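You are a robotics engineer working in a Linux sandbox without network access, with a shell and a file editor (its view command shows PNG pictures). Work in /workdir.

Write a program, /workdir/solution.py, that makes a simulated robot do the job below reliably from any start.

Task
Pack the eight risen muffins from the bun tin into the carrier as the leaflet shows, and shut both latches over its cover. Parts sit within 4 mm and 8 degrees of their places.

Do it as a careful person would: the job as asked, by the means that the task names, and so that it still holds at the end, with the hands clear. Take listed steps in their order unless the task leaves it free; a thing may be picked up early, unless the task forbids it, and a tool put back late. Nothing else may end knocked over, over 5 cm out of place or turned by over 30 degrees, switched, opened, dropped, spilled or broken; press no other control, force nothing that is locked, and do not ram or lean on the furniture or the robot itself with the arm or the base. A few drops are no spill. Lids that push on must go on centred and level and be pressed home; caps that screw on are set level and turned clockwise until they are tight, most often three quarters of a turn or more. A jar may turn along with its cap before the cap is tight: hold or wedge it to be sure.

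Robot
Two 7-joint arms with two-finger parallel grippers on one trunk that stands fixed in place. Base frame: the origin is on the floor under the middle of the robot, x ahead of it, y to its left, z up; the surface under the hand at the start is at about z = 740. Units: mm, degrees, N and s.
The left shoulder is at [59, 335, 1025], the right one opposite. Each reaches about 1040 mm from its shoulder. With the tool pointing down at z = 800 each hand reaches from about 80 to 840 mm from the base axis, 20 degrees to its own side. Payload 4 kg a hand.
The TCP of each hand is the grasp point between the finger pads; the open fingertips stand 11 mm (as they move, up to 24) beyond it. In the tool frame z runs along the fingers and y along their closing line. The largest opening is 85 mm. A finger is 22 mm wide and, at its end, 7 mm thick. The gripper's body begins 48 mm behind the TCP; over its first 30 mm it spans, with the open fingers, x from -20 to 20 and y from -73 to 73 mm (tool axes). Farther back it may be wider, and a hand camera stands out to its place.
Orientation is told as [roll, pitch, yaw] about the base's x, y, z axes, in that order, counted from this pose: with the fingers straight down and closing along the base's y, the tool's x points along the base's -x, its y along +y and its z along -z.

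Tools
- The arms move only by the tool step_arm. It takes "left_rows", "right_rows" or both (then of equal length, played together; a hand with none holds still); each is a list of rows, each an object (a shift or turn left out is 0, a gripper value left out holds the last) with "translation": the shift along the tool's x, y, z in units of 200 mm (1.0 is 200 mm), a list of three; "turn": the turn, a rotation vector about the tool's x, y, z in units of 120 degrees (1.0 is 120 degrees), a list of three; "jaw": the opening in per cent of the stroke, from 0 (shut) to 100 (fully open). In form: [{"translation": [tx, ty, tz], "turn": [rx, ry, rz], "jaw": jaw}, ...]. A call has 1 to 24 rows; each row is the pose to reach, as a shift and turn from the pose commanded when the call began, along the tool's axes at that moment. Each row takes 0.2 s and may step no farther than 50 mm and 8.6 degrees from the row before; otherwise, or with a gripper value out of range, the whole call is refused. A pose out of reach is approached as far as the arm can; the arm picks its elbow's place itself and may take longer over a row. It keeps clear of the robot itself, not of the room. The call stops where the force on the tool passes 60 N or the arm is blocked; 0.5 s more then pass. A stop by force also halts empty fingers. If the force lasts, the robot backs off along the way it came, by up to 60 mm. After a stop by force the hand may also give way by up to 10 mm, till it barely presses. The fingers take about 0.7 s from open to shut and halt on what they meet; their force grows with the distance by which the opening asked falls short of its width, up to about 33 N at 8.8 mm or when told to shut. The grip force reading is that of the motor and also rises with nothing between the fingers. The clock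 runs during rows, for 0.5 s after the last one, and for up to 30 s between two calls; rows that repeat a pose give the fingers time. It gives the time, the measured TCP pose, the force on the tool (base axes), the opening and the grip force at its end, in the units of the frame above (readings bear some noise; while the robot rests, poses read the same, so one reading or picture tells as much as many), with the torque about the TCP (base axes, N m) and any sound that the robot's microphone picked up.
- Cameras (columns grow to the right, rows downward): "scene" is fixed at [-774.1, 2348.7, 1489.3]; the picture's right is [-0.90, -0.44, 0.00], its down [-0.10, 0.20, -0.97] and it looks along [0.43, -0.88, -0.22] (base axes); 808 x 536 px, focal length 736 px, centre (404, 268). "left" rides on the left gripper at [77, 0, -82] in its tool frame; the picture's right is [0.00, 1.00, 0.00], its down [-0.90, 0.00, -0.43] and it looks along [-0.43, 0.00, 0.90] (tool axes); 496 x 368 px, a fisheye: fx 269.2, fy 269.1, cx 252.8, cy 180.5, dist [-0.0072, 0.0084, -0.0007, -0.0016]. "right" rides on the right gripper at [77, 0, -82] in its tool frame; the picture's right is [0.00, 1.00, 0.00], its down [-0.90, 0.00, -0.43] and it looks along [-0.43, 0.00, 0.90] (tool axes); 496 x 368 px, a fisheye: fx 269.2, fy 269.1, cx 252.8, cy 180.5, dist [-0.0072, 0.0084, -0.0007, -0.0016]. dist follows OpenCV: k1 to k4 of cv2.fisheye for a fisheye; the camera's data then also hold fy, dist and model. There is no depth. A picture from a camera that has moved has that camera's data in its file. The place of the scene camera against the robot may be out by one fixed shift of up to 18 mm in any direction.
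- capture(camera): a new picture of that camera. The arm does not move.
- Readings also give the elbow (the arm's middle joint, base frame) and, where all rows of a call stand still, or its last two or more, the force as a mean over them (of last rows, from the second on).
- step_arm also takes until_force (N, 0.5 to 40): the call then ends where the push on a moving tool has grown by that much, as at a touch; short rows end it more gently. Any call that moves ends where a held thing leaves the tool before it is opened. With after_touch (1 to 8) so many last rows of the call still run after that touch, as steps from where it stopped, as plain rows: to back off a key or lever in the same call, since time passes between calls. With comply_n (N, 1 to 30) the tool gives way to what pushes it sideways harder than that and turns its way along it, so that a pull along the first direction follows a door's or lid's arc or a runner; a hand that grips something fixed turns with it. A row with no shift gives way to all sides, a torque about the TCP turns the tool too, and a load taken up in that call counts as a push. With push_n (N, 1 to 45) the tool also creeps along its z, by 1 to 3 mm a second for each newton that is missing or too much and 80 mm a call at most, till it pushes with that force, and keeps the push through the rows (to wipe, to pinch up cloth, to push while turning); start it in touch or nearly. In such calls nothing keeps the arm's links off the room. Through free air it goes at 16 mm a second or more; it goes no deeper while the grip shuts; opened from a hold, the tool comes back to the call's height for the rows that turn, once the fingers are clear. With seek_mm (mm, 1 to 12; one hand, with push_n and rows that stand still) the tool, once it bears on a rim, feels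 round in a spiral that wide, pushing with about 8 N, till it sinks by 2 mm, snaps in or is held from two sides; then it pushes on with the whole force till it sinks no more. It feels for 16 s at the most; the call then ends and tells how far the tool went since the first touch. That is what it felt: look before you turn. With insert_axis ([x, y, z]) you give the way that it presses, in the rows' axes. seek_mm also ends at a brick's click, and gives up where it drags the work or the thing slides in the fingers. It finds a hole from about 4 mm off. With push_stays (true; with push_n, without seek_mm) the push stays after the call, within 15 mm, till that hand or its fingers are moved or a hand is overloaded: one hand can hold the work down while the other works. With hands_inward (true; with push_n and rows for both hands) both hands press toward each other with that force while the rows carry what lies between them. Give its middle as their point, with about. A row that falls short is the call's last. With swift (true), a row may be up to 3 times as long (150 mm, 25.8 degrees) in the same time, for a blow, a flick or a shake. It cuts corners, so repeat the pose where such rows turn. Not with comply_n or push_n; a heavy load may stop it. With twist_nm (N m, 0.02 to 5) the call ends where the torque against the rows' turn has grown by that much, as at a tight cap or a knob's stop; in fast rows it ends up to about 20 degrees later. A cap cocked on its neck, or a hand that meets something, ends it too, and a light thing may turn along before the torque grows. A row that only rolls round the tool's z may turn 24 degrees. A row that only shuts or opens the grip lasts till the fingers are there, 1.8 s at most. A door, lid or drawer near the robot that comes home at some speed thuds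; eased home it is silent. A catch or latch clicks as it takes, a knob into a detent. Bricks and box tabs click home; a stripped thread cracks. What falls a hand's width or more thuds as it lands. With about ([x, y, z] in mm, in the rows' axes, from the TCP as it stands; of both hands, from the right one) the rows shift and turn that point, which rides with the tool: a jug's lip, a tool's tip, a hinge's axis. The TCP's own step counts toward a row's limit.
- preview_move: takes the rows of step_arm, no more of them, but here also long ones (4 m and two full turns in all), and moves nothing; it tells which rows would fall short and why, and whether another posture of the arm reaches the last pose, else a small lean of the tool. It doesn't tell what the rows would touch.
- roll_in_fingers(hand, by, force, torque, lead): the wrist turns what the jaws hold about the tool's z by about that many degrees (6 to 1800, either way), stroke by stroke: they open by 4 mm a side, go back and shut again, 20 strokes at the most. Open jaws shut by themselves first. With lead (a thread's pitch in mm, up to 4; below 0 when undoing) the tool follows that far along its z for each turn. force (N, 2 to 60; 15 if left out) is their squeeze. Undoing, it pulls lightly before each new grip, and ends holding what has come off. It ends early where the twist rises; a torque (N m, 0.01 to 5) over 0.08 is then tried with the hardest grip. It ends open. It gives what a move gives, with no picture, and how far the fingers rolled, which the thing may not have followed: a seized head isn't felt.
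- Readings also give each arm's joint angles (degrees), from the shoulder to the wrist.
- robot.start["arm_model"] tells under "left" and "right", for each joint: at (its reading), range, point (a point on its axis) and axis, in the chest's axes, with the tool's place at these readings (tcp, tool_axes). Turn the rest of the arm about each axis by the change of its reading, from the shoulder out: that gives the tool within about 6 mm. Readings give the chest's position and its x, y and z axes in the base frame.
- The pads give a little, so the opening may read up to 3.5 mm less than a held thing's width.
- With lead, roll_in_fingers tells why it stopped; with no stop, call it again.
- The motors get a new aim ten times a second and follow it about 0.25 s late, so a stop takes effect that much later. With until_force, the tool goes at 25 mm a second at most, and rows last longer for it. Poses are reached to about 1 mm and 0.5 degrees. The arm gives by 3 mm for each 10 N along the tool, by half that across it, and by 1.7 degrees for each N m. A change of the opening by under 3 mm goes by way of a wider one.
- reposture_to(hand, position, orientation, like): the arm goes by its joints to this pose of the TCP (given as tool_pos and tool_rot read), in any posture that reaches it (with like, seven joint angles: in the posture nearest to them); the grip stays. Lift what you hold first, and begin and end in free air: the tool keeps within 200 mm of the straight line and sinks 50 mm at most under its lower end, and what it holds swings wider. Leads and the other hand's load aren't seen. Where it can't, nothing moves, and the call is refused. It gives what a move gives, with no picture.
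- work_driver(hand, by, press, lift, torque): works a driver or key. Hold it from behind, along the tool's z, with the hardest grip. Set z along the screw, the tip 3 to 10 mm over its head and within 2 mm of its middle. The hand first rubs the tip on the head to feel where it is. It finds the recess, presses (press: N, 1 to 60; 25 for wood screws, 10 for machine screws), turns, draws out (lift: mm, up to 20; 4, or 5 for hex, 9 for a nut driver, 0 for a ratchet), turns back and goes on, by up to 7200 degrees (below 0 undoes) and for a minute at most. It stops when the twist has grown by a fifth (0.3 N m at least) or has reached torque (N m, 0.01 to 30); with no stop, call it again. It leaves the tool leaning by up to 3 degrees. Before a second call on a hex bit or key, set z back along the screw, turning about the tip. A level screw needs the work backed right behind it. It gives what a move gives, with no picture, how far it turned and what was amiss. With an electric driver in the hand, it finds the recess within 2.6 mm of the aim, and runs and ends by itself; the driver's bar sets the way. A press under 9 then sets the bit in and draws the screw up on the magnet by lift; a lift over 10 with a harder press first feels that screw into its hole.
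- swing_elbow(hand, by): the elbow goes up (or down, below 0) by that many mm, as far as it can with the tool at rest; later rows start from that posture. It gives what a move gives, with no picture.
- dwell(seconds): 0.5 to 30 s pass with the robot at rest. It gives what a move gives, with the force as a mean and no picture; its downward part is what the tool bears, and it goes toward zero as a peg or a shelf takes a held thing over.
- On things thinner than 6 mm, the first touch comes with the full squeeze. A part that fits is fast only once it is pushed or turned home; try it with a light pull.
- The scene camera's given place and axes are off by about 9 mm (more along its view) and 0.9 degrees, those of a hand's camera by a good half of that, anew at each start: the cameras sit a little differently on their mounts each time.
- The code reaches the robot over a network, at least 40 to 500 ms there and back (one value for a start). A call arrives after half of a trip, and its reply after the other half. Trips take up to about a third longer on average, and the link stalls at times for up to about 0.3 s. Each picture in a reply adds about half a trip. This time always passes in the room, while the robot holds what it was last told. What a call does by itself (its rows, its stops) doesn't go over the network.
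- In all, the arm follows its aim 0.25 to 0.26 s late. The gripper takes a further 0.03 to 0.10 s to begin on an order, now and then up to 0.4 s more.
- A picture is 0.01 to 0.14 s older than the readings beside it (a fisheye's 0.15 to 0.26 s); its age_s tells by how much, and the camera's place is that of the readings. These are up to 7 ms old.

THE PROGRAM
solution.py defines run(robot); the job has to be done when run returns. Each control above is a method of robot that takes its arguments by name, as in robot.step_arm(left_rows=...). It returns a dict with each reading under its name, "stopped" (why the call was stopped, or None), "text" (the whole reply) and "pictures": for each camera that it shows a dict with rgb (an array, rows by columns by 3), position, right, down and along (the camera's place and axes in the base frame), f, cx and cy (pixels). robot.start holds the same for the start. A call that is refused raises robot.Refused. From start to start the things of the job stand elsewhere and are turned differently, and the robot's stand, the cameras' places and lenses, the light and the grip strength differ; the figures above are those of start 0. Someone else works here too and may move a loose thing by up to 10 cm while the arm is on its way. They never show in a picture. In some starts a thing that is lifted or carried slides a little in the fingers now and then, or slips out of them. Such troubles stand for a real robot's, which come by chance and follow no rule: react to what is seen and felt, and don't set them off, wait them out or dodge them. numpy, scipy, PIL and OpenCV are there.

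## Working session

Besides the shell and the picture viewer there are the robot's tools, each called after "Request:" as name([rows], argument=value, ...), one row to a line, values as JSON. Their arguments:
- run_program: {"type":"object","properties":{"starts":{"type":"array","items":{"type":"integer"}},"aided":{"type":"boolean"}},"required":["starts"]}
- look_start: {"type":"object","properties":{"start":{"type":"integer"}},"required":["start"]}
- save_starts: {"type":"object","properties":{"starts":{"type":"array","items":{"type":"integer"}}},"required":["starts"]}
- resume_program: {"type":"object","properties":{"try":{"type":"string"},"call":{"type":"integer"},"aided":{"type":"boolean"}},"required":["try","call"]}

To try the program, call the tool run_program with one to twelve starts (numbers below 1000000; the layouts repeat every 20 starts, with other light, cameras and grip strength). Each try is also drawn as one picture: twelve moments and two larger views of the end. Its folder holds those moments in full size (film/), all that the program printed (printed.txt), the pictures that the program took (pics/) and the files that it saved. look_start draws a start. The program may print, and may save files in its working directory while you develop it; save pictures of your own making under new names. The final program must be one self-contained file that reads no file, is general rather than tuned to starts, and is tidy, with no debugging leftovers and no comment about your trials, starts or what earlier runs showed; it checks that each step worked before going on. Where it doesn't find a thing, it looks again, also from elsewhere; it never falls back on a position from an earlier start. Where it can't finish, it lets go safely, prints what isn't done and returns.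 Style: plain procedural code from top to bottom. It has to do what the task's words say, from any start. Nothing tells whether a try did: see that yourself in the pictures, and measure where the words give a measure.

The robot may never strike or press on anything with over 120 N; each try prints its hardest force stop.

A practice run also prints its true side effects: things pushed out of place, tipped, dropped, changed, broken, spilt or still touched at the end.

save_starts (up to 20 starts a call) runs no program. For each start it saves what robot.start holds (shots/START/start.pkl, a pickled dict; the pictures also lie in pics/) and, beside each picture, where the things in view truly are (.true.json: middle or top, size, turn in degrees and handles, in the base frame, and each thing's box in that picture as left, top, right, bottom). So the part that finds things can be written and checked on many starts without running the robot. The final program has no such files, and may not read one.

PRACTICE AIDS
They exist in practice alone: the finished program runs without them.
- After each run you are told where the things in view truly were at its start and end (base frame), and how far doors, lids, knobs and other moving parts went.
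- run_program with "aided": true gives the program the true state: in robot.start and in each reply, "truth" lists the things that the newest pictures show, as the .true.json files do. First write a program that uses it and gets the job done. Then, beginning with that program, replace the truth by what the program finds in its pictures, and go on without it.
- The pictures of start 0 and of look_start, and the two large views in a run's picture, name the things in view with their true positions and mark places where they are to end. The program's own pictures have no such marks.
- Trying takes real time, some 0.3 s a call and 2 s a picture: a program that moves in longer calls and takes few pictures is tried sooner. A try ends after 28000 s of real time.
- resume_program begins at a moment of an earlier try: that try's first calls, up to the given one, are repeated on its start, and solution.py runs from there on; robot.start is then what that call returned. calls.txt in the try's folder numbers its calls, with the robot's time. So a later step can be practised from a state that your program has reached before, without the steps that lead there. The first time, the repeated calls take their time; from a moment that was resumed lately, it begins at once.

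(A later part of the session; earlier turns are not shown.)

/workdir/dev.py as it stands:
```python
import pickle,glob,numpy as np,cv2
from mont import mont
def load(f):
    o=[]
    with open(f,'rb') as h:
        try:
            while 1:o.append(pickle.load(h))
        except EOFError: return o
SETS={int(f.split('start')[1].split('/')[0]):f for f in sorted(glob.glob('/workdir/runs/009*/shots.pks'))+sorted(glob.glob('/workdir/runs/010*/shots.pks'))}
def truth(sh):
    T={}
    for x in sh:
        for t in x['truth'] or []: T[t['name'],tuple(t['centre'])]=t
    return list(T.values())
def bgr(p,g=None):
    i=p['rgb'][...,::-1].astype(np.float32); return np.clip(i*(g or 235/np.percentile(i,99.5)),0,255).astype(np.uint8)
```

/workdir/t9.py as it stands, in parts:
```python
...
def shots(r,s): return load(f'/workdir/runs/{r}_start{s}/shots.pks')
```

```bash
cd /workdir && cat src/motion.py
```

```text
# ---------------------------------------------------------------- reach and room

SOLIDS = {  # upright blocks: half length, half width, the radius that rounds them out, height
    'base': [(75, 75, 20, 23), (131, 22, 0, 22)], 'tin': [(114, 114, 0, 16)], 'leaflet': [(100, 212, 0, 268)],
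    'flat deck': [(78, 78, 0, 12), (0, 0, 8, 32)], 'legged deck': [(78, 78, 0, 58), (0, 0, 8, 78)],
    'cover': [(94, 94, 0, 90), (47, 8, 0, 122)],
    **dict.fromkeys(COLOURS + ('sunken',), [(0, 0, 27, 26), (0, 0, 20, 33)])}
NEAR, FAR = 272.0, 702.0  # how far the wrist can be from the shoulder


def wrist(pose):
    return pose[:3] - 309.5 * rot(pose)[:, 2] - SHOULDER


def bearing(vector):
    return np.degrees(np.arctan2(vector[1], vector[0]))


def winding(pose):
    """About where the last joint stands at this pose."""
    return 150 + pose[5] - bearing(wrist(pose))


def reachable(pose, twist=140):
    return NEAR <= np.linalg.norm(wrist(pose)) <= FAR and abs(winding(pose)) < twist


def within_reach(pose):
    """The pose, shifted toward or away from the shoulder as far as the arm needs."""
    w = wrist(pose)
    out = np.hypot(w[0], w[1])
    allowed = np.clip(out, np.sqrt(max(NEAR ** 2 - w[2] ** 2, 190 ** 2)), np.sqrt(FAR ** 2 - w[2] ** 2))
    return pose + np.r_[w[:2] * (allowed / out - 1), 0, 0, 0, 0]


def hand_balls(gap):
    """The hand as balls (x, y, z, radius) in the tool frame."""
    end = fingertip(gap)
    balls = [(0, 0, -100, 42), (0, 0, -155, 45), (0, 0, -230, 48), (0, 0, -310, 55), (77, 0, -98, 22), (50, 0, -115, 25)]
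    for side in (-1, 1):
        balls += [(x, side * (gap / 2 + 3.5), end - z, 3.5) for x in (-7.5, 7.5) for z in (3.5, 16, 30)]
        balls += [(0, side * (gap / 2 + 11), end - 50, 14), (0, side * (gap / 4 + 33), -62, 20)]
    return np.array(balls, float)


def outside(a, b):
    return np.hypot(np.maximum(a, 0), np.maximum(b, 0)) + np.minimum(np.maximum(a, b), 0)


def clearance(poses, balls, things):
    """For each tool pose (rows), how far the balls stay from each of the things (columns)."""
    points = np.array([pose[:3] + balls[:, :3] @ rot(pose).T for pose in poses])
    gaps = []
    for thing in things:
        u, v, z = np.moveaxis((points - thing.q[:3]) @ turned(thing.q), -1, 0)
        if thing.name == 'leaflet':  # it leans back from its front edge
            u = u - 0.5 * z - 100
        blocks = [outside(outside(np.abs(u) - a, np.abs(v) - b) - r, z - top) for a, b, r, top in SOLIDS[thing.name]]
        gaps.append((np.min(blocks, 0) - balls[:, 3]).min(1))
    return np.array(gaps).reshape(-1, len(poses)).T


def crowding(poses, gap, things):
    """A cost for each tool pose that grows as the hand comes close to things."""
    wanted = np.array([30 if thing.name == 'leaflet' else 12 for thing in things])
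    return np.sum(np.maximum(1 - clearance(poses, hand_balls(gap), things) / wanted, 0) ** 2, 1) * 4


# ---------------------------------------------------------------- moving

def measured():
    pose = np.r_[S.reply['right_tool_pos'], S.reply['right_tool_rot']]
    return np.r_[pose[:3], S.aim[3:] + wrap(pose[3:] - S.aim[3:])]


def line(a, b, step=40.0):
    count = np.ceil(max(np.linalg.norm(b[:3] - a[:3]) / step, np.abs(b[3:] - a[3:]).sum() / 8, 1))
    return list(np.linspace(a, b, int(count) + 1)[1:])


def rows_for(start, way, **more):
    axes = rot(start)
    return [{'translation': (axes.T @ (pose - start)[:3] / 200).tolist(),
             'turn': (Rotation.from_matrix(axes.T @ rot(pose)).as_rotvec(degrees=True) / 120).tolist(), **more}
            for pose in way]


def follow(way, gap=None, **guard):
    """Take the hand through these poses; false if it was stopped or fell short."""
    jaw = {} if gap is None else {'jaw': gap / 0.85}
    while way:
        start, part, way = S.aim, way[:24], way[24:]
        S.reply = S.robot.step_arm(right_rows=rows_for(start, part, **jaw), **guard)
        S.aim = part[-1]
        if S.reply['stopped'] or 'out of reach' in S.reply['text']:
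            if 'as much as was asked' not in S.reply['text']: log('stop', S.reply['stopped'] or 'out of reach', measured(), S.reply['right_joint angles'])  #dev
            path = np.vstack([np.linspace(a, b, 20) for a, b in zip([start] + part, part)])
            misses = np.linalg.norm(path[:, :3] - S.reply['right_tool_pos'], axis=1)
            S.aim = path[misses.argmin()]
            if misses.min() > 4:
                S.aim = measured()
            return False
        S.error += 0.2 * (S.aim - measured() - S.error)
    return True


def move(goal, gap=None, step=40.0, rest=2, **guard):
    return follow(line(S.aim, goal, step) + [goal] * rest, gap, **guard)


def set_gap(gap):
    return follow([S.aim] * 3, gap)


def feel_to(goal, step, force):
    """Go gently to a pose, making up for the arm's steady error; false if something was touched."""
    return follow(line(S.aim, goal + S.error, step), until_force=force)


def straighten(pose):
    """Bring the arm to this pose, near where it is, in an easy posture with the elbow up."""
    easy = np.array([bearing(wrist(pose)) - 30, 30, -40, 90, 20, 65, winding(pose)])
    before = np.r_[S.reply['right_joint angles'], S.reply['time_s']]  #dev
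    S.reply = S.robot.reposture_to(hand='right', position=pose[:3].tolist(), orientation=wrap(pose[3:]).tolist(),
                                   like=easy.tolist())
    if S.reply['time_s'] - before[7] > 4: log('straighten', before.round(), np.r_[S.reply['right_joint angles'], S.reply['time_s']].round())  #dev
    S.aim, S.error = pose, np.zeros(6)


def hand_and_load():
    """The hand as it is now, and the foot of what it holds, as balls in the tool frame."""
    balls = hand_balls(S.reply['right_finger_gap'])
    if not S.held:
        return balls
    a, b, r, _ = SOLIDS[S.held.name][0]
    foot = np.array([(u, v, 0, 1) for u in np.linspace(-a - r, a + r, 7) for v in np.linspace(-b - r, b + r, 7)])
    return np.vstack([balls, foot @ S.grasp.T * [1, 1, 1, 0]])


def in_free_air(pose):
    """The pose, raised as far as the hand and its load need to stay well away from everything."""
    while pose[2] < 1130 and np.any(clearance([within_reach(pose)], hand_and_load(), S.things) < 25):
        pose = raised(pose, 10)
    return pose


def route(goal):
    """Up, across and down to the goal, just high enough for the hand and its load to clear everything."""
    balls = hand_and_load()
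    height = max(S.aim[2], goal[2], 0 if S.held else 905)
    while True:
        start, end = raised(S.aim, height - S.aim[2]), raised(goal, height - goal[2])
        across = [within_reach(pose) for pose in [start] + line(start, end, 33)]
        if height > 1130 or np.all(clearance(across, balls, S.things) > 14):
            break
        height += 8
    stops = [S.aim] + [within_reach(pose) for pose in line(S.aim, start, 25)] + across
    stops += [within_reach(pose) for pose in line(end, goal, 25)]
    return [pose for a, b in zip(stops, stops[1:]) for pose in line(a, b, 45)]


def travel(goal, gap=None):
    """Go to a pose over everything that stands in the way; false if the load was lost."""
    for _ in range(3):
        way = route(goal)
        arrived = follow(way + way[-1:] * (2 if S.held else 0), gap)
        if S.held and not holding():
            return False
        if not arrived:
            move(within_reach(raised(S.aim, 40)))
        if not (arrived and S.held):
            straighten(within_reach(S.aim))
        if arrived:
            return True
    raise RuntimeError('the arm cannot get through')


def holding():
    return S.reply['right_finger_gap'] > (50.3 if S.held.name in COLOURS else 10)


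def look():
    return make_view(S.robot.capture(camera='right')['pictures']['right'], measured(), S.reply['right_finger_gap'])


def look_from(place, pitch, yaw):
    """Take a picture with the camera at about this place."""
    pose = np.array([*place, 0.0, pitch, yaw])
    pose[:3] -= rot(pose) @ CAMERA
    travel(in_free_air(pose), 85)
    return look()


def get_ready():
    """Park the left hand out of the way and bring the right one over the work."""
    poses = {}
    for hand, side in (('left', -1), ('right', 1)):
        pose = np.r_[S.reply[hand + '_tool_pos'], S.reply[hand + '_tool_rot']]
        heading = bearing(pose[:3] * [1, side, 1] - SHOULDER)
        pose[5] += side * 360 * round((S.reply[hand + '_joint angles'][6] - 165 + heading - side * pose[5]) / 360)
        poses[hand] = pose
    way = [poses['left']] + line(poses['left'], np.array([260, 560, 1080, 0, 0, np.clip(poses['left'][5], 90, 300)]))
    for i in range(0, len(way) - 1, 21):
        S.reply = S.robot.step_arm(left_rows=rows_for(way[i], way[i + 1:i + 22]))
    if np.linalg.norm(S.reply['left_tool_pos'] - way[-1][:3]) > 60:
        raise RuntimeError('the left hand cannot be parked')
    S.aim = poses['right']
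    move(np.array([430, -200, 1060, 0, 10, np.clip(S.aim[5], -280, -60)]), 85, rest=0)
```

```bash
cd /workdir && cat src/job.py; cat src/devtail.py; cat src/inject2.py
```

```text
# ---------------------------------------------------------------- keeping track of things

STEPS = [  # the leaflet's steps: part, and its place in the base (u along the latches, v across, height)
    [('flat deck', 0, 0, 3.5)],
    [('yellow', -40, 40, 6.7), ('yellow', 40, -40, 6.7), ('red', 40, 40, 6.7), ('red', -40, -40, 6.7)],
    [('legged deck', 0, 0, 6.7)],
    [('pink', -40, 40, 56.5), ('pink', 40, -40, 56.5), ('green', 40, 40, 56.5), ('green', -40, -40, 56.5)],
    [('cover', 0, 0, 16.0)]]
PERIOD = {'base': 180, 'cover': 180, **dict.fromkeys(DECKS, 90)}  # turns that leave a part looking the same
SURVEY = [((480, 110, 1170), 22, -80), ((330, 170, 1170), 22, -135), ((480, -100, 1190), 18, -170),
          ((330, -330, 1200), 18, -180), ((470, -590, 1190), 18, -215), ((350, -600, 1190), 15, -260)]
WORKSPACE = (130, 800, -900, 480)


def add(name, q, packed=False):
    S.things.append(types.SimpleNamespace(name=name, q=q, packed=packed))
    return S.things[-1]


def known(name, packed):
    return [thing for thing in S.things if thing.name == name and thing.packed == packed]


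def forget(things):
    S.things = [thing for thing in S.things if not any(thing is other for other in things)]


def base_pose():
    return known('base', True)[0].q


def within(q, thing_q, half):
    return np.abs((q[:3] - thing_q[:3]) @ turned(thing_q))[:2].max() < half


def body(thing):
    """Points whose hull holds the thing."""
    return put(np.vstack([slab(a + r, b + r, r, 0, top) for a, b, r, top in SOLIDS[thing.name][:1]]), thing.q)


def unobstructed(views, things):
    for thing in things:
        views = [without(view, body(thing)) for view in views]
    return views


def turned_like(q, name, yaw):
    """The same pose of a part, with its yaw told as near to this one as its symmetry allows."""
    return np.r_[q[:3], yaw + (wrap(q[3] - yaw, PERIOD[name]) if name in PERIOD else 0), q[4:]]


def seat(part):
    """Where a part belongs. The decks have play: legs go by their sockets, muffins by deck and base alike."""
    name, u, v, z = part
    below = [deck for deck in S.things if deck.name in DECKS and deck.packed and deck.name != name]
    q = base_pose()
    if below and name != 'cover':
        deck = turned_like(max(below, key=lambda deck: deck.q[2]).q, 'flat deck', q[3])
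        q = (q + deck) / 2 if name in COLOURS else deck
    q = np.r_[q[:2], TABLE, q[3], 0, 0]
    return np.r_[put([u, v, z], q), q[3:]]


def landmark():
    """The part of the carrier that is best seen from above."""
    return (known('legged deck', True) or known('base', True))[0]


def shift_carrier(q):
    """Note that the landmark, and with it all that is packed, stands at this pose."""
    old = landmark().q
    change = frame(q, turned(q)) @ np.linalg.inv(frame(old, turned(old)))
    for thing in S.things:
        if thing.packed:
            thing.q = thing_pose(change @ frame(thing.q, turned(thing.q)))


def landmark_views(views):
    """The views without the parts that stand over the landmark; the cover is clear."""
    mark = landmark()
    level = mark.q[2] + DECKS.get(mark.name, 0) - 20
    return unobstructed(views, [thing for thing in S.things if thing is not mark and thing.q[2] > level
                                and thing.name in COLOURS + ('legged deck',) and within(thing.q, mark.q, 95)])


def muffins_show(view):
    """Whether one of the upper muffins is seen right where it should be; glare on the cover may hide the others."""
    shares = [share([view], thing.name, put(lathe((19, 28)), thing.q))
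              for thing in known('pink', True) + known('green', True)]
    log('  muffins show', np.array(shares, float).round(2).tolist())  #dev
    return any(found is not None and found > 0.8 for found in shares)


def track_carrier(views, slack=4.0, least=0.4):
    """Bring the carrier's pose up to date; false if it is not where it was."""
    mark = landmark()
    hazy = S.held is not None and S.held.name == 'cover'
    if hazy and S.held.q[2] > mark.q[2] + DECKS[mark.name] and not any(muffins_show(view) for view in views):
        return False
    q, support = fit(mark.name, mark.q, landmark_views(views), [slack, slack, 0, slack / 2, 0, 0], (6, 4, 2))
    log('track', mark.name, (q - mark.q)[[0, 1, 3]], support)  #dev
    if support > 0.4:
        shift_carrier(q)
    return support > least or hazy


def find_carrier(views):
    """Look for the carrier, where it was or nearby."""
    if track_carrier(views):
        return True
    mark = landmark()
    for q in search(mark.name, views, around(mark.q, 150), mark.q[2], 0.35)[:1]:
        q, support = fit(mark.name, turned_like(q, mark.name, mark.q[3]), views, [10, 10, 0, 5, 0, 0])
        log('refind', q, support)  #dev
        if support > 0.2:
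            shift_carrier(q)
            return track_carrier(views)
    return False


def standing(q):
    """The pose of a muffin outside the carrier, at the height of what it stands on."""
    in_tin = any(within(q, tin.q, 100) for tin in known('tin', False))
    return np.r_[q[:2], TABLE + (3 if in_tin else 0), 0, 0, 0]


def survey(attempt):
    """Look over the whole table, from other places at each attempt, and note what stands on it."""
    shift = np.array([(0, 0, 0), (90, 90, -20), (-50, -110, -40), (100, -90, 0)][attempt % 4])
    views = [look_from(place + shift, pitch, yaw) for place, pitch, yaw in SURVEY]
    if S.gain is None:
        S.gain = balance(views)
    note_things(views)
    return views


def note_things(views):
    """Note the leaflet and the tin and, once the camera is calibrated, the parts that are not packed."""
    for name, area in (('leaflet', (480, 840, -500, 150)), ('tin', WORKSPACE)):
        for q in search(name, views, area, least=0.55)[:1]:
            forget(known(name, False))
            add(name, q)
    carrier = [thing for thing in S.things if thing.packed]
    if not carrier:
        return
    for name in ('legged deck', 'flat deck', 'cover'):
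        if not known(name, True):
            alike = known('legged deck', False) if name == 'flat deck' else []
            q, support = find(name, unobstructed(views, alike), WORKSPACE)
            log('found', name, q, support)  #dev
            if support > 0.4:
                forget(known(name, False))
                add(name, q)
    forget([thing for thing in S.things if thing.name in COLOURS + ('sunken',) and not within(thing.q, base_pose(), 95)])
    views = unobstructed(views, carrier)
    for colour in COLOURS:
        for q in search(colour, views, WORKSPACE):
            add('sunken' if is_sunken(views, q) else colour, standing(q))
    log('things', ' '.join('%s(%d,%d)' % (t.name[:4], *t.q[:2]) for t in S.things))  #dev


def calibrate():
    """Find the base, and from views of it all round the error of the camera's mount."""
    for attempt in range(4):
        table = survey(attempt)
        matches = search('base', table, WORKSPACE, least=0.55)
        if not matches:
            continue
        q, views = matches[0], []
        for turn, height, offset, pitch in ((-270, 290, 0, 15), (-190, 245, 60, 0), (-110, 330, 30, 15), (-30, 240, 80, 0)):
            yaw = bearing(q[:3] - SHOULDER) + turn
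            views.append(look_from(put([-offset, 0, height], np.r_[q[:3], yaw, 0, 0]), pitch, yaw))
        q, support = fit('base', q, views, [10, 10, 0, 5, 0, 0], (20, 12, 6, 3, 2, 2), calibrate=True)
        log('calibrate', q, support, S.mount)  #dev
        if support > 0.65:
            q = fit('base', q, views + table, [2, 2, 0, 2, 0, 0], (6, 3, 2, 2), calibrate=True)[0]
            log('calibrate', q, S.mount)  #dev
            add('base', q, packed=True)
            note_things(table)
            return
        S.mount = np.zeros(6)
    raise RuntimeError('the base was not found')


def overview():
    """Two views of the carrier from above, side by side, with its pose brought up to date."""
    for attempt in range(4):
        q = landmark().q
        yaw = bearing(q[:3] - SHOULDER) - 180 + (0, 50, -50, 90)[attempt]
        height = max(thing.q[2] + SOLIDS[thing.name][-1][3] for thing in S.things if within(thing.q, q, 95))
        place = np.r_[q[:2], max(height + 190, 1000) + 40 * attempt, yaw, 0, 0]
        views = [look_from(put([-30, side, 0], place), 12, yaw) for side in (-60, 60)]
        if find_carrier(views) and apart(landmark().q, q) < 25:
            if known('legged deck', True):  # the decks have some play in the base
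                q, support = fit('base', base_pose(), unobstructed(views, [landmark()]), [3, 3, 0, 1, 0, 0], (6, 4, 2))
                log('base', (q - base_pose())[[0, 1, 3]], support)  #dev
                if support > 0.6:
                    known('base', True)[0].q = q
            return views
    raise RuntimeError('the carrier is lost from sight')


def inspect(parts):
    """Look which of these parts sit in their places; gives those that do not."""
    views = overview()
    missing = list(parts)
    for name in dict.fromkeys(part[0] for part in parts):
        height = seat(parts[0])[2]
        forget([thing for thing in S.things if thing.name == name and within(thing.q, base_pose(), 95)])
        for q in search(name, views, around(base_pose(), 100), height, 0.5):
            turn, tilt = 5 * (name in PERIOD), 3 * (name in DECKS)
            q, support = fit(name, q, views, [10, 10, 10, turn, tilt, tilt], (16, 9, 5, 3, 2))
            if support < 0.4 or not within(q, base_pose(), 95):
                log('inspect rejects', name, q, support)  #dev
                continue
            fits = [part for part in missing if part[0] == name and sits(q, part)]
            log('inspect', name, min((turned_like(q, name, seat(p)[3]) - seat(p) for p in parts), key=lambda d: np.hypot(*d[:2])), support, bool(fits))  #dev
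            add(name, np.r_[q[:2], height, q[3], 0, 0] if fits else q, packed=bool(fits))
            missing = [part for part in missing if part not in fits]
    return missing


def sits(q, part):
    place = seat(part)
    off = turned_like(q, part[0], place[3]) - place
    rise = 5.5 if part[0] in COLOURS else 3
    return np.hypot(*off[:2]) < 3.5 and abs(off[2]) < rise and abs(off[3]) < 4 and np.hypot(*off[4:]) < 1.5


# ---------------------------------------------------------------- picking and placing

GRIPS = {  # height of the spot that is gripped, opening to approach, opening to hold, opening to let go
    'flat deck': (24, 47, 0, 45), 'legged deck': (70, 47, 0, 45), 'cover': (117, 47, 0, 45),
    **dict.fromkeys(COLOURS, (22, 70, 48.5, 65))}
HOVERS = {  # heights over its seat: for the first look, for the last look, of the rim it has to pass, and the lowest
    'flat deck': (48, 29, 19.5, -6), 'legged deck': (55, 24, 16, -6), 'cover': (92, 20, 8, -6),
    **dict.fromkeys(COLOURS, (48, 17, 8, 1))}  # a muffin is not pressed down, for that would drag the deck along


def grip_pose(name, q, pitch, yaw, floor=0.0):
    """The tool pose that grips a part standing at q, with the fingertips no lower than the floor."""
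    pose = np.r_[0, 0, 0, 0, pitch, yaw]
    if name not in COLOURS:
        axes = turned(np.r_[0, 0, 0, 0, q[4:]]) @ rot(pose)
        return tool_pose(frame(put([0, 0, GRIPS[name][0]], q) - 14 * axes[:, 2], axes), pose)
    axes = rot(pose)
    pose = np.r_[put([0, 0, GRIPS[name][0]], q) - 10.3 * axes[:, 2], pose[3:]]
    lowest = pose[2] + fingertip(53) * axes[2, 2] - 11 * abs(axes[2, 0])
    return raised(pose, max(max(floor, q[2] + 11) - lowest, 0))


def floor_at(q):
    """How low the fingertips may go beside a muffin."""
    if within(q, base_pose(), 95):
        return TABLE + 24.5
    return TABLE + (17.5 if q[2] > TABLE + 1.5 else 0)


def plan(thing, place):
    """Choose the pitch of the tool, and its yaws for picking the thing up and for setting it down."""
    name, q = thing.name, thing.q
    others = [other for other in S.things if other is not thing]
    yaws = np.arange(-375, 90, 15.0) + (q[3] % 15 if name in PERIOD else 0)
    if name == 'cover':
        yaws = yaws[np.abs(wrap(yaws - q[3], 180)) < 1]
    best = (np.inf, None)
    for pitch in range(-25, 61, 5):
        picks = [grip_pose(name, q, pitch, yaw, floor_at(q)) for yaw in yaws]
        picks = [pose for pose in picks if reachable(pose) and reachable(raised(pose, 110))]
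        if not picks or abs(pitch) / 20 > best[0]:
            continue
        for pick, cost in zip(picks, crowding(picks, GRIPS[name][1], others)):
            cost += abs(pitch) / (20 if pitch > 0 else 10) + (winding(pick) / 200) ** 2
            if name in DECKS:
                cost += abs(wrap(pick[5] - q[3], 90)) / 60
            if cost > best[0]:
                continue
            period = PERIOD.get(name, 90)
            first = (place[3] + (45 if name in COLOURS else pick[5] - q[3])) % period - 540
            ends = [grip_pose(name, place, pitch, yaw) for yaw in np.arange(first, 90, period)]
            ends = [pose for pose in ends if reachable(pose) and reachable(raised(pose, 90))]
            if not ends:
                continue
            for end, more in zip(ends, crowding([raised(pose, 15) for pose in ends], GRIPS[name][3], others)):
                total = cost + more + (winding(end) / 200) ** 2 + abs(winding(end) - winding(pick)) / 300
                if total < best[0]:
                    best = (total, (pitch, pick[5], end[5]))
    S.cost = best[0]  #dev
    if best[1] is None:
        raise RuntimeError(f'no grip reaches the {name}')
    return best[1]


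def pick(thing, pitch, yaw):
    """Look at the thing closely and grip it; false if it is not there or the grip comes to nothing."""
    name, q = thing.name, thing.q
    _, opening, closed, _ = GRIPS[name]
    grip = grip_pose(name, q, pitch, yaw, floor_at(q))
    views = []
    for side in (-70, 70) if name == 'cover' else (0,):  # the slope of the cover's handle shows from the sides
        travel(in_free_air(grip + np.r_[side * rot(grip)[:2, 1], max(110, 905 - grip[2]), 0, 0, 0]), 85)
        views.append(look())
    q, support = locate(name, q, views)
    if support < 0.45 or (name in COLOURS and is_sunken(views, q)):
        log('not there', name, support)  #dev
        return False
    if not move(raised(grip_pose(name, q, pitch, yaw, floor_at(q)), 35), opening):
        return False
    views.append(look())
    q = locate(name, q, views)[0]
    log('pick', name, (pitch, int(yaw)), q - thing.q, 'propped' if q[2] != thing.q[2] else '')  #dev
    if fit(name, q, views[-1:], [1, 1, 0, 0, 0, 0], (3, 2))[1] < 0.4:  # moved since the first look
        log('not there any more', name)  #dev
        return False
    check(name, q)  #dev
    grip = grip_pose(name, q, pitch, yaw + (wrap(q[3] - thing.q[3]) if name == 'cover' else 0), floor_at(q))
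    if not (feel_to(raised(grip, 22), 5, 4) and feel_to(grip, 4, 4)):
        if measured()[2] > grip[2] + 3:
            return False
        move(raised(S.aim, 1.5), rest=0)
    set_gap(closed)
    S.held, S.picked = thing, measured()
    S.grasp = np.linalg.inv(frame(S.picked, rot(S.picked))) @ frame(q, turned(q))
    S.grasp[1, 3] -= (S.grasp @ [0, 0, GRIPS[name][0], 1])[1]  # the fingers have centred it
    forget([thing])
    return holding()


def held_pose(pose):
    return thing_pose(frame(pose, rot(pose)) @ S.grasp)


def pose_to_seat(part, near):
    """The tool pose, turned about as the given one, that puts the held part in its place."""
    q = turned_like(seat(part), part[0], held_pose(near)[3])
    return tool_pose(frame(q, turned(q)) @ np.linalg.inv(S.grasp), near)


def measure_grasp(view):
    """See how the part lies in the fingers now, for it may have slid."""
    name, axes, q = S.held.name, rot(view['pose']), held_pose(view['pose'])
    spot = put([0, 0, GRIPS[name][0]], q)
    shifts = [4 * UP, axes[:, 0] * (0.7 if name in COLOURS else 3), axes[:, 1] * 0.4]
    pivots = [(axes[:, 1], 1.5), (UP, 3), (axes[:, 0], 0.5)] if name in DECKS else []
    slack = [np.r_[shift, 0, 0, 0] for shift in shifts] + pivoting(q, spot, pivots)
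    found, support = fit(name, q, [view], np.array(slack).T, (16, 9, 5, 3, 2))
    log('grasp', (found - q)[:3] @ axes, (found - q)[3:], support)  #dev
    if support > 0.35 and (name in DECKS or np.linalg.norm((found - q)[:3]) > 2.5):
        S.grasp = np.linalg.inv(frame(view['pose'], axes)) @ frame(found, turned(found))
    S.held.q = held_pose(view['pose'])
    check(name, S.held.q)  #dev


def beside_load(view):
    """The view without what the held part hides; the cover is clear but for its handle."""
    return without(view, put(OUTLINES['cover'][1], S.held.q) if S.held.name == 'cover' else body(S.held))


def seek_carrier():
    """With a part in the hand, look for the carrier from higher up and from both sides."""
    middle, views = raised(S.aim, max(1000 - S.aim[2], 0)), []
    aside = np.r_[rot(middle)[:, 1] * (230 if S.held.name in DECKS else 90), 0, 0, 0]
    for side in (-1, 1):
        if not travel(in_free_air(middle + side * aside)):
            return False
        view = look()
        S.held.q = held_pose(view['pose'])
        views.append(beside_load(view))
    return find_carrier(views)


def line_up(part, near):
    """Measure the held part and the carrier in one picture; gives the tool pose that seats it, if all is in place."""
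    view = look()
    measure_grasp(view)
    if track_carrier([beside_load(view)], 4.0 if part[0] in COLOURS else 1.0, least=0.2):
        return pose_to_seat(part, near)
    return None


def set_in(part, goal):
    """Carry the held part to its place and lower it in; true once it is down and let go."""
    high, low, rim, lowest = HOVERS[part[0]]
    for nudge in ((0, 0), (0, 0), (2, 0), (-2, 0), (0, 2), (0, -2)):
        if not travel(raised(pose_to_seat(part, goal), high)):
            return False
        seated = line_up(part, goal)
        if seated is not None:
            feel_to(raised(seated, high - 6), 3, 3) and feel_to(raised(seated, low), 5, 3)
            follow([S.aim] * 2)
            seated = line_up(part, goal) if holding() else None
        if seated is None:
            if not (holding() and seek_carrier()):
                return False
            continue
        aim = seated + S.error + np.r_[rot(seated)[:2, :2] @ nudge, 0, 0, 0, 0]
        heights = np.r_[low - 3:rim + 3:-3, rim + 3:rim - 2:-1, rim - 2:3:-3, 3:lowest - 1:-1]
        touched = not follow([raised(aim, height) for height in heights], until_force=2.5)
        if not holding():
            return False
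        log('touch', part[0], measured() - seated, touched)  #dev
        if not touched or measured()[2] < seated[2] + (2.8 if part[0] in COLOURS else 4):
            let_go(touched)
            return True
        move(raised(S.aim, seated[2] + high - S.aim[2]), step=8, rest=0)
    return False


def let_go(pushing):
    """Ease off any push, open the fingers and draw them straight up."""
    if pushing:
        move(raised(S.aim, 0.7), rest=0)
    S.held.q, S.held.packed = held_pose(measured()), False
    S.things.append(S.held)
    set_gap(GRIPS[S.held.name][3])
    S.held = None
    move(within_reach(raised(S.aim, 45)), step=15, rest=0)


def put_back():
    """Set a part that is still held down where it was picked up, and empty the hand."""
    if holding() and travel(raised(S.picked, 25)):
        feel_to(raised(S.picked, 10), 4, 3) and feel_to(raised(S.picked, -15), 1.5, 3)
    let_go(holding())


def transfer(part):
    """Bring one part from where it stands to its place in the carrier; false if something went wrong."""
    name, place = part[0], seat(part)
    loose = known(name, False)
    if not loose:
        return False
    thing = min(loose, key=lambda thing: apart(thing.q, base_pose()))
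    pitch, pick_yaw, end_yaw = plan(thing, place)
    if pick(thing, pitch, pick_yaw) and set_in(part, np.r_[place[:3], 0, pitch, end_yaw]):
        thing.packed = name in COLOURS
        return True
    if S.held:
        put_back()
    return False


def pack(parts):
    """Do one step of the leaflet and check it; after a mishap, look at everything anew and go on."""
    missing = parts
    for attempt in range(10):
        went_well = all(transfer(part) for part in missing)
        missing = inspect(parts)
        if not missing:
            return
        if not went_well:
            survey(attempt)
    raise RuntimeError('could not seat: ' + ', '.join(part[0] for part in missing))


# ---------------------------------------------------------------- latches

def latch_pose(side, stance, opening, off=0.0):
    """The tool pose at which the side of the shut fingers bears on a latch that stands open by this angle.

    The stance is the tool's roll, its lean away from the cover, its yaw, and how far the fingers
    reach below the tip of the open latch. With off, the fingers stay that far from it."""
    roll, lean, yaw, overlap = stance
    outward, a = side * turned(base_pose())[:, 0], np.radians(opening)
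    facing = np.sign(np.cos(np.radians(yaw - bearing(outward))))
    lean, overlap = max(lean, np.interp(opening, [15, 60], [8, 0])), np.interp(opening, [20, 65], [11, overlap])
    pose = np.r_[0, 0, 0, roll, facing * lean, yaw]
    radius = off + 100.3 + 33 * np.sin(a) + 1.5 * np.cos(a) - overlap * np.tan(np.clip(a, 0, np.radians(lean)))
    edge = base_pose()[:3] + radius * outward + (7 + 33 * np.cos(a) - overlap) * UP
    return np.r_[edge - rot(pose) @ [11 * facing, 0, 24], pose[3:]]


def plan_latch(side):
    """Choose the stance for pushing a latch shut."""
    heading, best = bearing(side * turned(base_pose())[:, 0]), (np.inf, None)
    others = [thing for thing in S.things if thing.name != 'base']
    for roll, lean, yaw, overlap in itertools.product(
            range(-50, 51, 10), range(0, 26, 5), np.arange(heading % 180 - 540, 90, 180), (11, 7, 3.5)):
        stance = (roll, lean, yaw, overlap)
        cost = (abs(roll) + lean) / 20 + (11 - overlap) / 8 + 3 * (abs(wrap(yaw - heading)) < 90)
        if cost > best[0] or overlap + 22 * np.sin(np.radians(lean)) + 7 * np.sin(np.radians(abs(roll))) > 18:
            continue
        poses = [latch_pose(side, stance, *state) for state in ((65, 5), (30, 0), (0, 0))]
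        if all(reachable(pose, 165) for pose in poses + [raised(poses[0], 40)]):
            cost += crowding(poses, 0, others).max() * 2
            best = min(best, (cost, stance), key=lambda choice: choice[0])
    S.cost = best[0]  #dev
    if best[1] is None:
        raise RuntimeError('a latch is out of reach')
    return best[1]


def seen_open(view, side):
    """An open latch shows white where a shut one leaves the table or the tin in sight."""
    points = np.array([(side * u, v, 7 + (u - 100) * 0.47) for u in range(116, 128, 2) for v in range(-15, 16, 3)])
    white = share([view], 'white', put(points, base_pose()))
    log('latch white', side, white)  #dev
    return white is None or white > 0.7


def push_latch(side, attempt):
    """Swing one latch up against the cover with the shut fingers; true if it clicked."""
    overview()
    stance = plan_latch(side)
    log('latch', side, np.round(stance))  #dev
    away = np.r_[side * turned(base_pose())[:, 0], 0, 0, 0]
    start = latch_pose(side, stance, 65, (5, 8, 3.5, 11)[attempt])
    above = raised(start + 30 * np.tan(np.radians(stance[1])) * away, 30)
    travel(raised(above, 110), 0)
    if attempt == 0 and not seen_open(look(), side):  # the carrier has been moved
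        return False
    clicked = False
    if move(above, until_force=6) and feel_to((2 * above + start) / 3, 3, 4):
        feel_to(start, 3, 4)
    log('latch start', measured() - start, S.reply['right_ft_force'])  #dev
    if measured()[2] < start[2] + stance[3] - 2:
        for openings in [range(65, 13, -3), [12, 10], [8], [6], [4], [2], [0], [-2]]:
            free = follow([latch_pose(side, stance, opening) + S.error for opening in openings], until_force=6)
            clicked = 'click' in S.reply['text']
            if clicked or not free:
                break
        log('latch end', openings[-1], clicked, S.reply['right_ft_force'])  #dev
        move(S.aim + 5 * away, step=5, rest=0)
    move(within_reach(raised(S.aim, 110)), step=25, rest=0)
    return clicked


def look_at_latch(side):
    """A picture from straight above a latch, with the camera on the outer side of the hand."""
    place = put([side * 125, 0, 280], base_pose())
    easy = bearing(place - SHOULDER) - 150
    return look_from(place, 12, easy + np.clip(wrap(bearing(base_pose()[:3] - place) - easy), -130, 130))


def shut_latches():
    """Push each latch until it has clicked and is no longer seen open."""
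    sides = {1, -1}
    for attempt in range(4):
        sides = {side for side in sides if not push_latch(side, attempt)}
        sides |= {side for side in {1, -1} - sides if seen_open(look_at_latch(side), side)}
        if not sides:
            return
    raise RuntimeError('a latch does not shut')


# ---------------------------------------------------------------- the job

def run(robot):
    S.robot, S.reply = robot, robot.start
    S.mount, S.error = np.zeros(6), np.zeros(6)  # of the camera on the hand, and of the arm against its aim
    S.gain, S.things, S.held, S.aim = None, [], None, None
    to_do = ['flat deck', 'lower muffins', 'legged deck', 'upper muffins', 'cover', 'latches']
    try:
        get_ready()
        calibrate()
        for parts in STEPS:
            pack(parts)
            to_do.pop(0)
        shut_latches()
        print('Done: the muffins are packed and both latches are shut.')
    except (RuntimeError, ValueError, robot.Refused) as trouble:
        print(f'Stopped ({trouble}). Not done: {", ".join(to_do)}.')
    try:
        if S.held:
            put_back()
        if S.aim is not None:
            move(within_reach(raised(S.aim, max(1050 - S.aim[2], 0))), 85)
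    except (RuntimeError, ValueError, robot.Refused) as trouble:
        print(f'The hand could not be drawn clear ({trouble}).')


import pickle, traceback
np.set_printoptions(suppress=True, linewidth=250, precision=1)
S.scores = []
S.n = 0
S.truth = None
LOUD = ('stop', 'straighten', 'not there', 'refind', 'inspect rejects', 'error')
def log(*a):
    t = ' '.join('%.2f' % x if isinstance(x, float) else str(x) for x in a)
    with open('log.txt', 'a') as f: f.write('%6.1f #%d %s\n' % (S.reply['time_s'], S.n - 1, t))
NM = {'base': 'carrier base', 'cover': 'carrier cover'}
def check(name, q):
    T = [t for t in S.truth or [] if t['name'] == NM.get(name, name if 'deck' in name else f'small {name} muffin')]
    if T:
        t = min(T, key=lambda t: apart(q, t['centre']))
        c = put([0, 0, t['size'][2] / 2], q)
        log('   truth', name, (c - t['centre']) @ rot(S.aim), wrap(q[3] - t['yaw'], PERIOD[name]) if name in PERIOD else '', 'tilt', t.get('tilt'), np.hypot(*q[4:]))
LIMIT = 2000
def look():
    if S.reply['time_s'] > LIMIT: raise RuntimeError('dev time limit')
    r = S.robot.capture(camera='right'); pic = r['pictures']['right']; S.truth = r.get('truth')
    with open('shots.pks', 'ab') as f:
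        pickle.dump(dict(pic=pic, pose=measured(), gap=S.reply['right_finger_gap'], truth=S.truth, mount=S.mount, gain=S.gain, things=S.things, held=S.held,
                         grasp=getattr(S, 'grasp', None), joints=S.reply['right_joint angles'], time=S.reply['time_s']), f)
    S.n += 1
    return make_view(pic, measured(), S.reply['right_finger_gap'])
_run = run
def run(robot):
    try: _run(robot)
    except Exception:
        log('error', traceback.format_exc()); print(traceback.format_exc()[-600:])


# ---- test only: parts are let go on the way, to practise the recovery
LIMIT = 3000
_set_in, _pack = set_in, pack
S.drops = {}
def set_in(part, goal):
    if not hasattr(S, 'rng'): S.rng = np.random.default_rng(int(abs(base_pose()[0]) * 1e5))
    key = part[0]
    if S.drops.get(key, 0) < WHICH.get(key, 0):
        way = route(raised(pose_to_seat(part, goal), HOVERS[key][0]))
        far = [i for i, p in enumerate(way) if apart(p, way[-1]) < (180 if key in PERIOD else 230)]
        if apart(S.aim, way[-1]) > 30:
            S.drops[key] = S.drops.get(key, 0) + 1
            k = max(int(S.rng.choice(far)), 2)
            way = way + way[-1:] * 4
            pre = max(k - 19, 0)
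            follow(way[:pre])
            rows = rows_for(S.aim, way[pre:k + 3])
            for row in rows[k - pre - 1:]: row['jaw'] = GRIPS[key][3] / 0.85
            S.reply = S.robot.step_arm(right_rows=rows); S.aim = measured() if S.reply['stopped'] else way[k + 2]
            log('inject drop', key, way[k] - way[-1])
            set_gap(GRIPS[key][2])
            return False
    return _set_in(part, goal)
_look = look
def look():
    v = _look()
    odd = [(t['name'], *t['centre'], t['tilt']) for t in S.truth or [] if t.get('tilt', 0) > 3 and 'latch' not in t['name'] and 'leaflet' not in t['name']]
    if not S.held:
        for o in odd:
            if o not in S.odd: S.odd.append(o); log('inject lies', o)
    return v
S.odd = []
```

```bash
cd /workdir && cat ev2.py; cat t21.py; cat t9.py; ls runs | tail; python ev2.py 029 206 80
```

```text
import sys,glob,re
for f in sorted(glob.glob(f'/workdir/runs/{sys.argv[1]}_start{sys.argv[2] if len(sys.argv)>2 else "*"}/log.txt')):
    L=open(f).read().splitlines(); print('==',f.split('/')[-2],L[-1][:12]); n=0
    for l in L:
        l=re.sub(r' +',' ',l).strip(); l=re.sub(r'(\d)\.0\b',r'\1',l)
        show=bool(re.search(r'inject lies|not there|refind|error|Trace|propped|inspect.*False|rejects',l)) or ('stop' in l and 'held thing' not in l)
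        if 'inject drop' in l: print('   drop',l.split()[1],l.split('drop')[1][:24]); continue
        m=re.search(r'touch .*? \[(.*?)\]',l)
        if m: d=[float(x) for x in m[1].split()]; show=abs(d[2])>3
        if show and n<int(sys.argv[3] if len(sys.argv)>3 else 14): print('  ',l.split(' ',1)[1].replace('inject ','')[:110]); n+=1
exec(open('t9.py').read())
np.set_printoptions(precision=1,suppress=True)
ims=[]
for a in sys.argv[2:]:
    s,i=a.split(':'); x=shots(sys.argv[1],s)[int(i)]; v=state(x); ims.append(bgr(v)); cv2.putText(ims[-1],a,(20,30),0,0.8,(0,0,255),2)
while len(ims)%3: ims.append(ims[0]*0)
cv2.imwrite('v/a.png',np.vstack([np.hstack(ims[i:i+3]) for i in range(0,len(ims),3)]))
from dev import *
import sys
exec(open('solution.py').read()); log=lambda *a:None
def state(x):
    S.mount,S.gain,S.things,S.held,S.grasp,S.truth=[x[k] for k in ('mount','gain','things','held','grasp','truth')]; S.aim=x['pose']; S.reply={'time_s':0,'right_finger_gap':x['gap']}
    return make_view(x['pic'],x['pose'],x['gap'])
def tq(x,n,near=None):
    T=[t for t in x['truth'] if t['name']==NM.get(n,n if 'deck' in n else f'small {n} muffin')]
    t=min(T,key=lambda t:apart(x['pose'] if near is None else near,t['centre']))
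    return np.r_[t['centre'][:2],t['centre'][2]-{'cover':61,'flat deck':16,'legged deck':39,'base':11.5}.get(n,16.3),t['yaw'],0,0],t
def draw(v,n,q,half=None,sc=1,reach=3):
    pts,px,nm,_=edges(v,n,q,reach); c=project(v,put(OUTLINES[n][1].mean(0),q)); im=bgr(v)
    M=np.array([[sc,0,sc*(half-c[0])],[0,sc,sc*(half-c[1])]]) if half else np.eye(3)[:2]*sc
    im=cv2.warpAffine(im,M,(int(2*half*sc),)*2 if half else (int(496*sc),int(368*sc)),flags=cv2.INTER_CUBIC)
    for p in px[::2]: cv2.circle(im,tuple((M@[*p,1]).round().astype(int)),1,(0,255,255),-1)
    for p in project(v,put(pts,q))[1::2] if len(pts) else []: cv2.circle(im,tuple((M@[*p,1]).round().astype(int)),1,(255,0,0),-1)
    return im
def shots(r,s): return load(f'/workdir/runs/{r}_start{s}/shots.pks')
027_start209
027_start210
029_start206
029_start210
029_start211
029_start213
029_start214
029_start215
029_start217
029_start218
== 029_start206  836.7 #126 
   drop #11  flat deck [-37.7 -62.8 
   #12 lies ('flat deck', 376, -294, 776, 11)
   #13 inspect rejects flat deck [ 375.9 -290.6 760.2 42.3 10.8 -0.9] 0.90
   #21 pick flat deck (0, -138) [-0.5 0.2 0.3 -0. 0. -0.4] propped
   drop #27  yellow [ 45.9 216.2 0. 
   drop #45  red [ 4.3 28.6 8. 0. -0
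   #46 lies ('small red muffin', 454, -140, 774, 48)
   #47 inspect rejects red [ 449.9 -140.1 746.8 0. 0. 0. ] 0.25
   #58 refind [ 413.1 -307.7 740. 191. 0. 0. ] 0.80
   #61 lies ('small red muffin', 401, -254, 774, 49)
   #62 inspect yellow [-0.8 -3.5 -0.8 0. 0. 0. ] 0.76 False
   #62 inspect rejects red [ 395.9 -256. 745.8 0. 0. 0. ] 0.34
   #71 lies ('small red muffin', 399, -248, 774, 52)
   #72 inspect rejects red [ 393.9 -249.3 752. 0. 0. 0. ] 0.29
   #80 inspect rejects red [ 395.9 -249.4 756.4 0. 0. 0. ] 0.28
   #88 inspect rejects red [ 393.3 -247.8 742.2 0. 0. 0. ] 0.28
   #96 inspect rejects red [ 396.9 -249.5 758.3 0. 0. 0. ] 0.27
   #104 inspect rejects red [ 396.7 -249.3 757.7 0. 0. 0. ] 0.28
   #112 inspect rejects red [ 393.7 -249.1 745.2 0. 0. 0. ] 0.23
   #120 inspect rejects red [ 394. -248.9 746.5 0. 0. 0. ] 0.28
```

```bash
cd /workdir && for s in 210 211 214 215 217 218; do python ev2.py 029 $s 11; done; grep -n "" runs/029_start206/log.txt | sed -n 60,110p | cut -c1-190
```

```text
== 029_start210 1058.2 #155 
   drop #11  flat deck [ -10.3 -107.
   #12 lies ('flat deck', 356, -270, 777, 11)
   #21 pick flat deck (0, -137) [-0.5 0.3 0.2 -0. 0.1 -0. ] propped
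   drop #27  yellow [58.2 15.6 0. 0.
   #28 lies ('small yellow muffin', 427, -134, 771, 10)
   #29 inspect yellow [15.8 25.3 7.9 0. 0. 0. ] 0.98 False
   #39 touch yellow [ 0.3 0.1 3.7 -0.2 0.4 -0. ] True
   #41 touch yellow [-0. -0.4 3.7 -0.3 0. -0. ] True
   #43 touch yellow [1.4 1.3 3.4 0.3 0.2 0.1] True
   #45 touch yellow [-0.8 -0.5 3.7 -0.3 0.1 0.1] True
   #47 touch yellow [ 1.1 -1. 3.4 0.3 0.2 -0. ] True
   #49 touch yellow [-1.5 1.7 3.5 0.2 -0.1 -0. ] True
   #50 lies ('small yellow muffin', 427, -133, 771, 14)
   drop #97  red [0. 0. 0. 0. 0. 0.]
== 029_start211  789.9 #117 
   drop #11  flat deck [ 0. 0. 24. 0
   #12 lies ('flat deck', 421, -149, 779, 8)
   #13 inspect flat deck [-12.4 -28.6 19.6 -8.7 -6.3 5. ] 0.91 False
   #21 pick flat deck (0, -104) [-0.4 -0.1 -0.5 0. -0. -0.5] propped
   drop #27  yellow [ 47.8 146.5 0. 
   #28 lies ('small yellow muffin', 454, 35, 765, 34)
   #36 not there yellow 0.42
   #45 not there yellow 0.45
   #54 not there yellow 0.44
   #63 not there yellow 0.45
   #72 not there yellow 0.45
   #81 not there yellow 0.43
   #91 not there any more yellow
== 029_start214  833.7 #116 
   drop #11  flat deck [ -33.1 -121.
   #12 lies ('flat deck', 356, -435, 770, 10)
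   #21 pick flat deck (0, -180) [-0.4 -0.1 -0.5 -0. -0.6 -0. ] propped
   drop #27  yellow [24.6 60.7 0. 0.
   #28 lies ('small yellow muffin', 407, -179, 774, 47)
   #29 inspect yellow [-40.7 30.5 -7.5 0. 0. 0. ] 0.52 False
   #36 not there yellow 0.23
   #38 inspect yellow [-40.6 30.3 -5.2 0. 0. 0. ] 0.45 False
   #45 not there yellow 0.32
   #47 inspect yellow [-40.9 30.6 -4.8 0. 0. 0. ] 0.42 False
   #54 not there yellow 0.10
   #56 inspect yellow [-40.6 30.1 -4.3 0. 0. 0. ] 0.43 False
   #63 not there yellow 0.04
== 029_start215  793.2 #111 
   drop #11  flat deck [-21.6 -44.5 
   #13 inspect flat deck [-49.5 -91.4 21.7 -36.5 0. -1.3] 0.95 False
   #21 pick flat deck (0, -129) [ 0.3 -0.1 0.7 0.1 0.1 -0.3] propped
   drop #27  yellow [-21.2 22.6 0. 0
   #28 lies ('small yellow muffin', 346, -148, 756, 180)
== 029_start217  777.8 #111 
   drop #11  flat deck [ 0. 0. 24. 0
   #13 inspect flat deck [-30.2 -43.7 20.2 -1.2 -0.7 0.4] 0.95 False
   #21 pick flat deck (0, -85) [-0.2 -0.1 0.2 -0.1 0. -0.2] propped
   drop #27  yellow [16.6 61.6 0. -0
   #28 lies ('small yellow muffin', 515, -76, 774, 55)
   #29 inspect rejects yellow [514.9 -74.5 752.2 0. 0. 0. ] 0.38
   #41 inspect rejects yellow [513.9 -74.6 752.7 0. 0. 0. ] 0.31
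   #49 inspect rejects yellow [514.3 -75. 754.2 0. 0. 0. ] 0.31
   #57 inspect rejects yellow [510.8 -70.3 736.3 0. 0. 0. ] 0.36
   #65 inspect rejects yellow [511.8 -71.2 736.5 0. 0. 0. ] 0.40
   #73 inspect rejects yellow [514.6 -75.9 755.1 0. 0. 0. ] 0.32
   #81 inspect rejects yellow [510.8 -70.5 737.7 0. 0. 0. ] 0.38
   #89 inspect rejects yellow [513. -73.5 747.8 0. 0. 0. ] 0.29
== 029_start218 1234.8 #175 
   drop #11  flat deck [ -29.3 -159.
   drop #27  yellow [99.5 74.9 0. -0
   drop #45  red [-26.2 87.2 0. 0. 0
   #55 pick red (0, -135) [ 4.2 -0.6 14.6 0. 0. 0. ] propped
   drop #65  legged deck [ 50.8 -73.
   #67 inspect rejects legged deck [ 476.5 -361.8 743.6 2.7 -0.4 2.7] 0.99
   #75 pick legged deck (0, -177) [-0.6 0.1 -0.2 -0. -0.1 0. ] propped
   drop #81  pink [154.3 -21.6 0. 0.
   drop #99  green [0. 0. 0. 0. 0. 0
   #100 lies ('small green muffin', 398, -126, 757, 172)
60: 342.5 #47 inspect rejects red [ 449.9 -140.1  746.8    0.     0.     0. ] 0.25
61: 379.6 #53 found legged deck [ 491.7 -442.4  740.     0.1    0.     0. ] 0.98
62: 379.6 #53 found cover [ 366.8 -702.7  740.    68.     0.     0. ] 0.96
63: 379.6 #53 things base(451,-196) flat(451,-196) yell(489,-239) yell(413,-155) leaf(610,-155) tin(370,65) legg(491,-442) cove(366,-702) red(541,105) sunk(370,66) pink(268,-99) pink(298,-9)
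64: 397.3 #55 pick red (0, -105) [-0.9 -0.8  0.   0.   0.   0. ] 
65: 397.3 #55    truth red [-0.5  1.3 -0.5]  tilt 0 0.00
66: 406.7 #56 grasp [ 0.  -0.   0.7] [0. 0. 0.] 0.47
67: 406.7 #56    truth red [ 0.3 -0.2  0.6]  tilt 4 0.22
68: 406.7 #56 track base [-0.1 -1.8 -0.3] 0.01
69: 413.5 #58 track base [0. 0. 0.] 0.00
70: 413.5 #58 refind [ 413.1 -307.7  740.   191.     0.     0. ] 0.80
71: 413.5 #58 track base [ 0.  0. -0.] 0.79
72: 418.6 #59 grasp [0.1 0.  0.5] [0. 0. 0.] 0.32
73: 418.6 #59    truth red [-0.2 -0.1 -0.3]  tilt 4 0.14
74: 418.6 #59 track base [-0.1 -0.8 -0.1] 0.86
75: 423.0 #60 grasp [ 0.  -0.   0.3] [0. 0. 0.] 0.43
76: 423.0 #60    truth red [-0.7 -0.2  0.5]  tilt 4 0.30
77: 423.0 #60 track base [-0.3  0.1  0. ] 0.78
78: 425.9 #60 touch red [ 0.3 -0.1  1.2  0.   0.4  0. ] False
79: 434.7 #61 inject lies ('small red muffin', 401.0, -254.0, 774.0, 49)
80: 438.1 #62 track base [ 0.2  0.6 -0. ] 0.85
81: 438.1 #62 inspect yellow [-1.  -1.2 -1.2  0.   0.   0. ] 0.98 True
82: 438.1 #62 inspect yellow [-0.8 -3.5 -0.8  0.   0.   0. ] 0.76 False
83: 438.1 #62 inspect red [ 0.4 -0.4 -0.2  0.   0.   0. ] 0.92 True
84: 438.1 #62 inspect rejects red [ 395.9 -256.   745.8    0.     0.     0. ] 0.34
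85: 470.1 #68 found legged deck [ 496.7 -462.7  740.    10.1    0.     0. ] 0.95
86: 470.1 #68 found cover [ 365.3 -703.7  740.    67.8    0.     0. ] 0.93
87: 470.1 #68 things base(412,-307) flat(412,-308) yell(458,-340) yell(365,-279) red(381,-354) leaf(610,-160) tin(370,65) legg(496,-462) cove(365,-703) sunk(370,63) pink(265,-99) pink(298,-9
88: 485.8 #70 pick yellow (0, -90) [ 0.4 -0.4  0.   0.   0.   0. ] 
89: 485.8 #70    truth yellow [0.1 0.5 0.6]  tilt 0 0.00
90: 494.5 #71 inject lies ('small red muffin', 399.0, -248.0, 774.0, 52)
91: 497.8 #72 track base [-1.9  1.7  0.3] 0.88
92: 497.8 #72 inspect yellow [-0.9 -0.8 -0.7  0.   0.   0. ] 1.00 True
93: 497.8 #72 inspect yellow [-1.1 -2.4 -0.3  0.   0.   0. ] 0.78 True
94: 497.8 #72 inspect red [ 0.3 -0.1 -0.4  0.   0.   0. ] 0.96 True
95: 497.8 #72 inspect rejects red [ 393.9 -249.3  752.     0.     0.     0. ] 0.29
96: 513.5 #73 straighten [ 68.  13.  25.  94.  -7.  53.   3. 509.] [ 12.  19. -51.  91.  24.  56. -24. 514.]
97: 532.7 #78 found legged deck [ 497.  -462.6  740.    10.1    0.     0. ] 0.97
98: 532.7 #78 found cover [ 366.4 -703.5  740.    67.6    0.     0. ] 0.87
99: 532.7 #78 things base(410,-305) flat(410,-306) yell(456,-338) yell(362,-277) red(379,-353) leaf(610,-160) tin(370,65) legg(496,-462) cove(366,-703) sunk(370,63) pink(265,-99) pink(298,-9
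100: 547.6 #80 track base [0.  0.1 0.1] 0.86
101: 547.6 #80 inspect yellow [-0.9 -1.  -1.1  0.   0.   0. ] 1.00 True
102: 547.6 #80 inspect yellow [-1.1 -2.6 -0.7  0.   0.   0. ] 0.78 True
103: 547.6 #80 inspect red [ 0.3 -0.  -0.1  0.   0.   0. ] 0.93 True
104: 547.6 #80 inspect rejects red [ 395.9 -249.4  756.4    0.     0.     0. ] 0.28
105: 581.8 #86 found legged deck [ 496.9 -462.7  740.    10.     0.     0. ] 0.95
106: 581.8 #86 found cover [ 366.3 -703.2  740.    67.9    0.     0. ] 0.86
107: 581.8 #86 things base(410,-305) flat(410,-306) yell(456,-338) yell(362,-277) red(379,-353) leaf(610,-155) tin(370,65) legg(496,-462) cove(366,-703) sunk(370,63) pink(265,-99) pink(298,-
108: 596.3 #88 track base [0.1 0.2 0. ] 0.83
109: 596.3 #88 inspect yellow [-0.9 -1.1 -1.2  0.   0.   0. ] 1.00 True
110: 596.3 #88 inspect yellow [-1.3 -2.5 -1.4  0.   0.   0. ] 0.78 True
```

```bash
cd /workdir && cat > t27.py <<'EOF'
exec(open('t9.py').read())
X=shots(sys.argv[1],sys.argv[2]); last=None
for i,x in enumerate(X):
    T=[t for t in x['truth'] or [] if t['name']==sys.argv[3]]
    if T:
        k=(tuple(T[0]['centre']),T[0]['yaw'])
        if k!=last: print(i,x['time'],k,x['pose'].round())
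        last=k
EOF
python t27.py 029 206 "carrier base"; cat runs/029_start206/calls.txt | awk '{print}' | grep -n "" | sed -n 1,3p; grep -n -i "37[0-9]\.\|38[0-9]\.\|39[0-9]\.\|40[0-9]\." runs/029_start206/calls.txt | head -30 | cut -c1-200
```

```text
0 16.9 ((451.0, -197.0, 751.0), -2.0) [ 487.   70. 1065.    0.   22.  -80.]
56 406.7 ((413.0, -308.0, 751.0), 11.0) [ 410. -235.  826.    0.   -0. -137.]
71 494.5 ((411.0, -306.0, 751.0), 11.0) [ 380. -250.  904.   -0.   12. -176.]
1:1 4.0 s step_arm
2:2 7.0 s step_arm
3:3 12.5 s step_arm
197:197 371.9 s step_arm
198:198 375.1 s reposture_to
199:199 375.2 s capture
200:200 377.7 s step_arm
201:201 379.6 s reposture_to
202:202 379.7 s capture
203:203 389.5 s step_arm
204:204 391.6 s step_arm
205:205 395.2 s reposture_to
206:206 395.4 s capture
207:207 397.3 s step_arm
208:208 397.4 s capture
209:209 398.9 s step_arm
210:210 400.8 s step_arm
211:211 402.2 s step_arm
212:212 406.7 s step_arm
213:213 406.8 s capture
```

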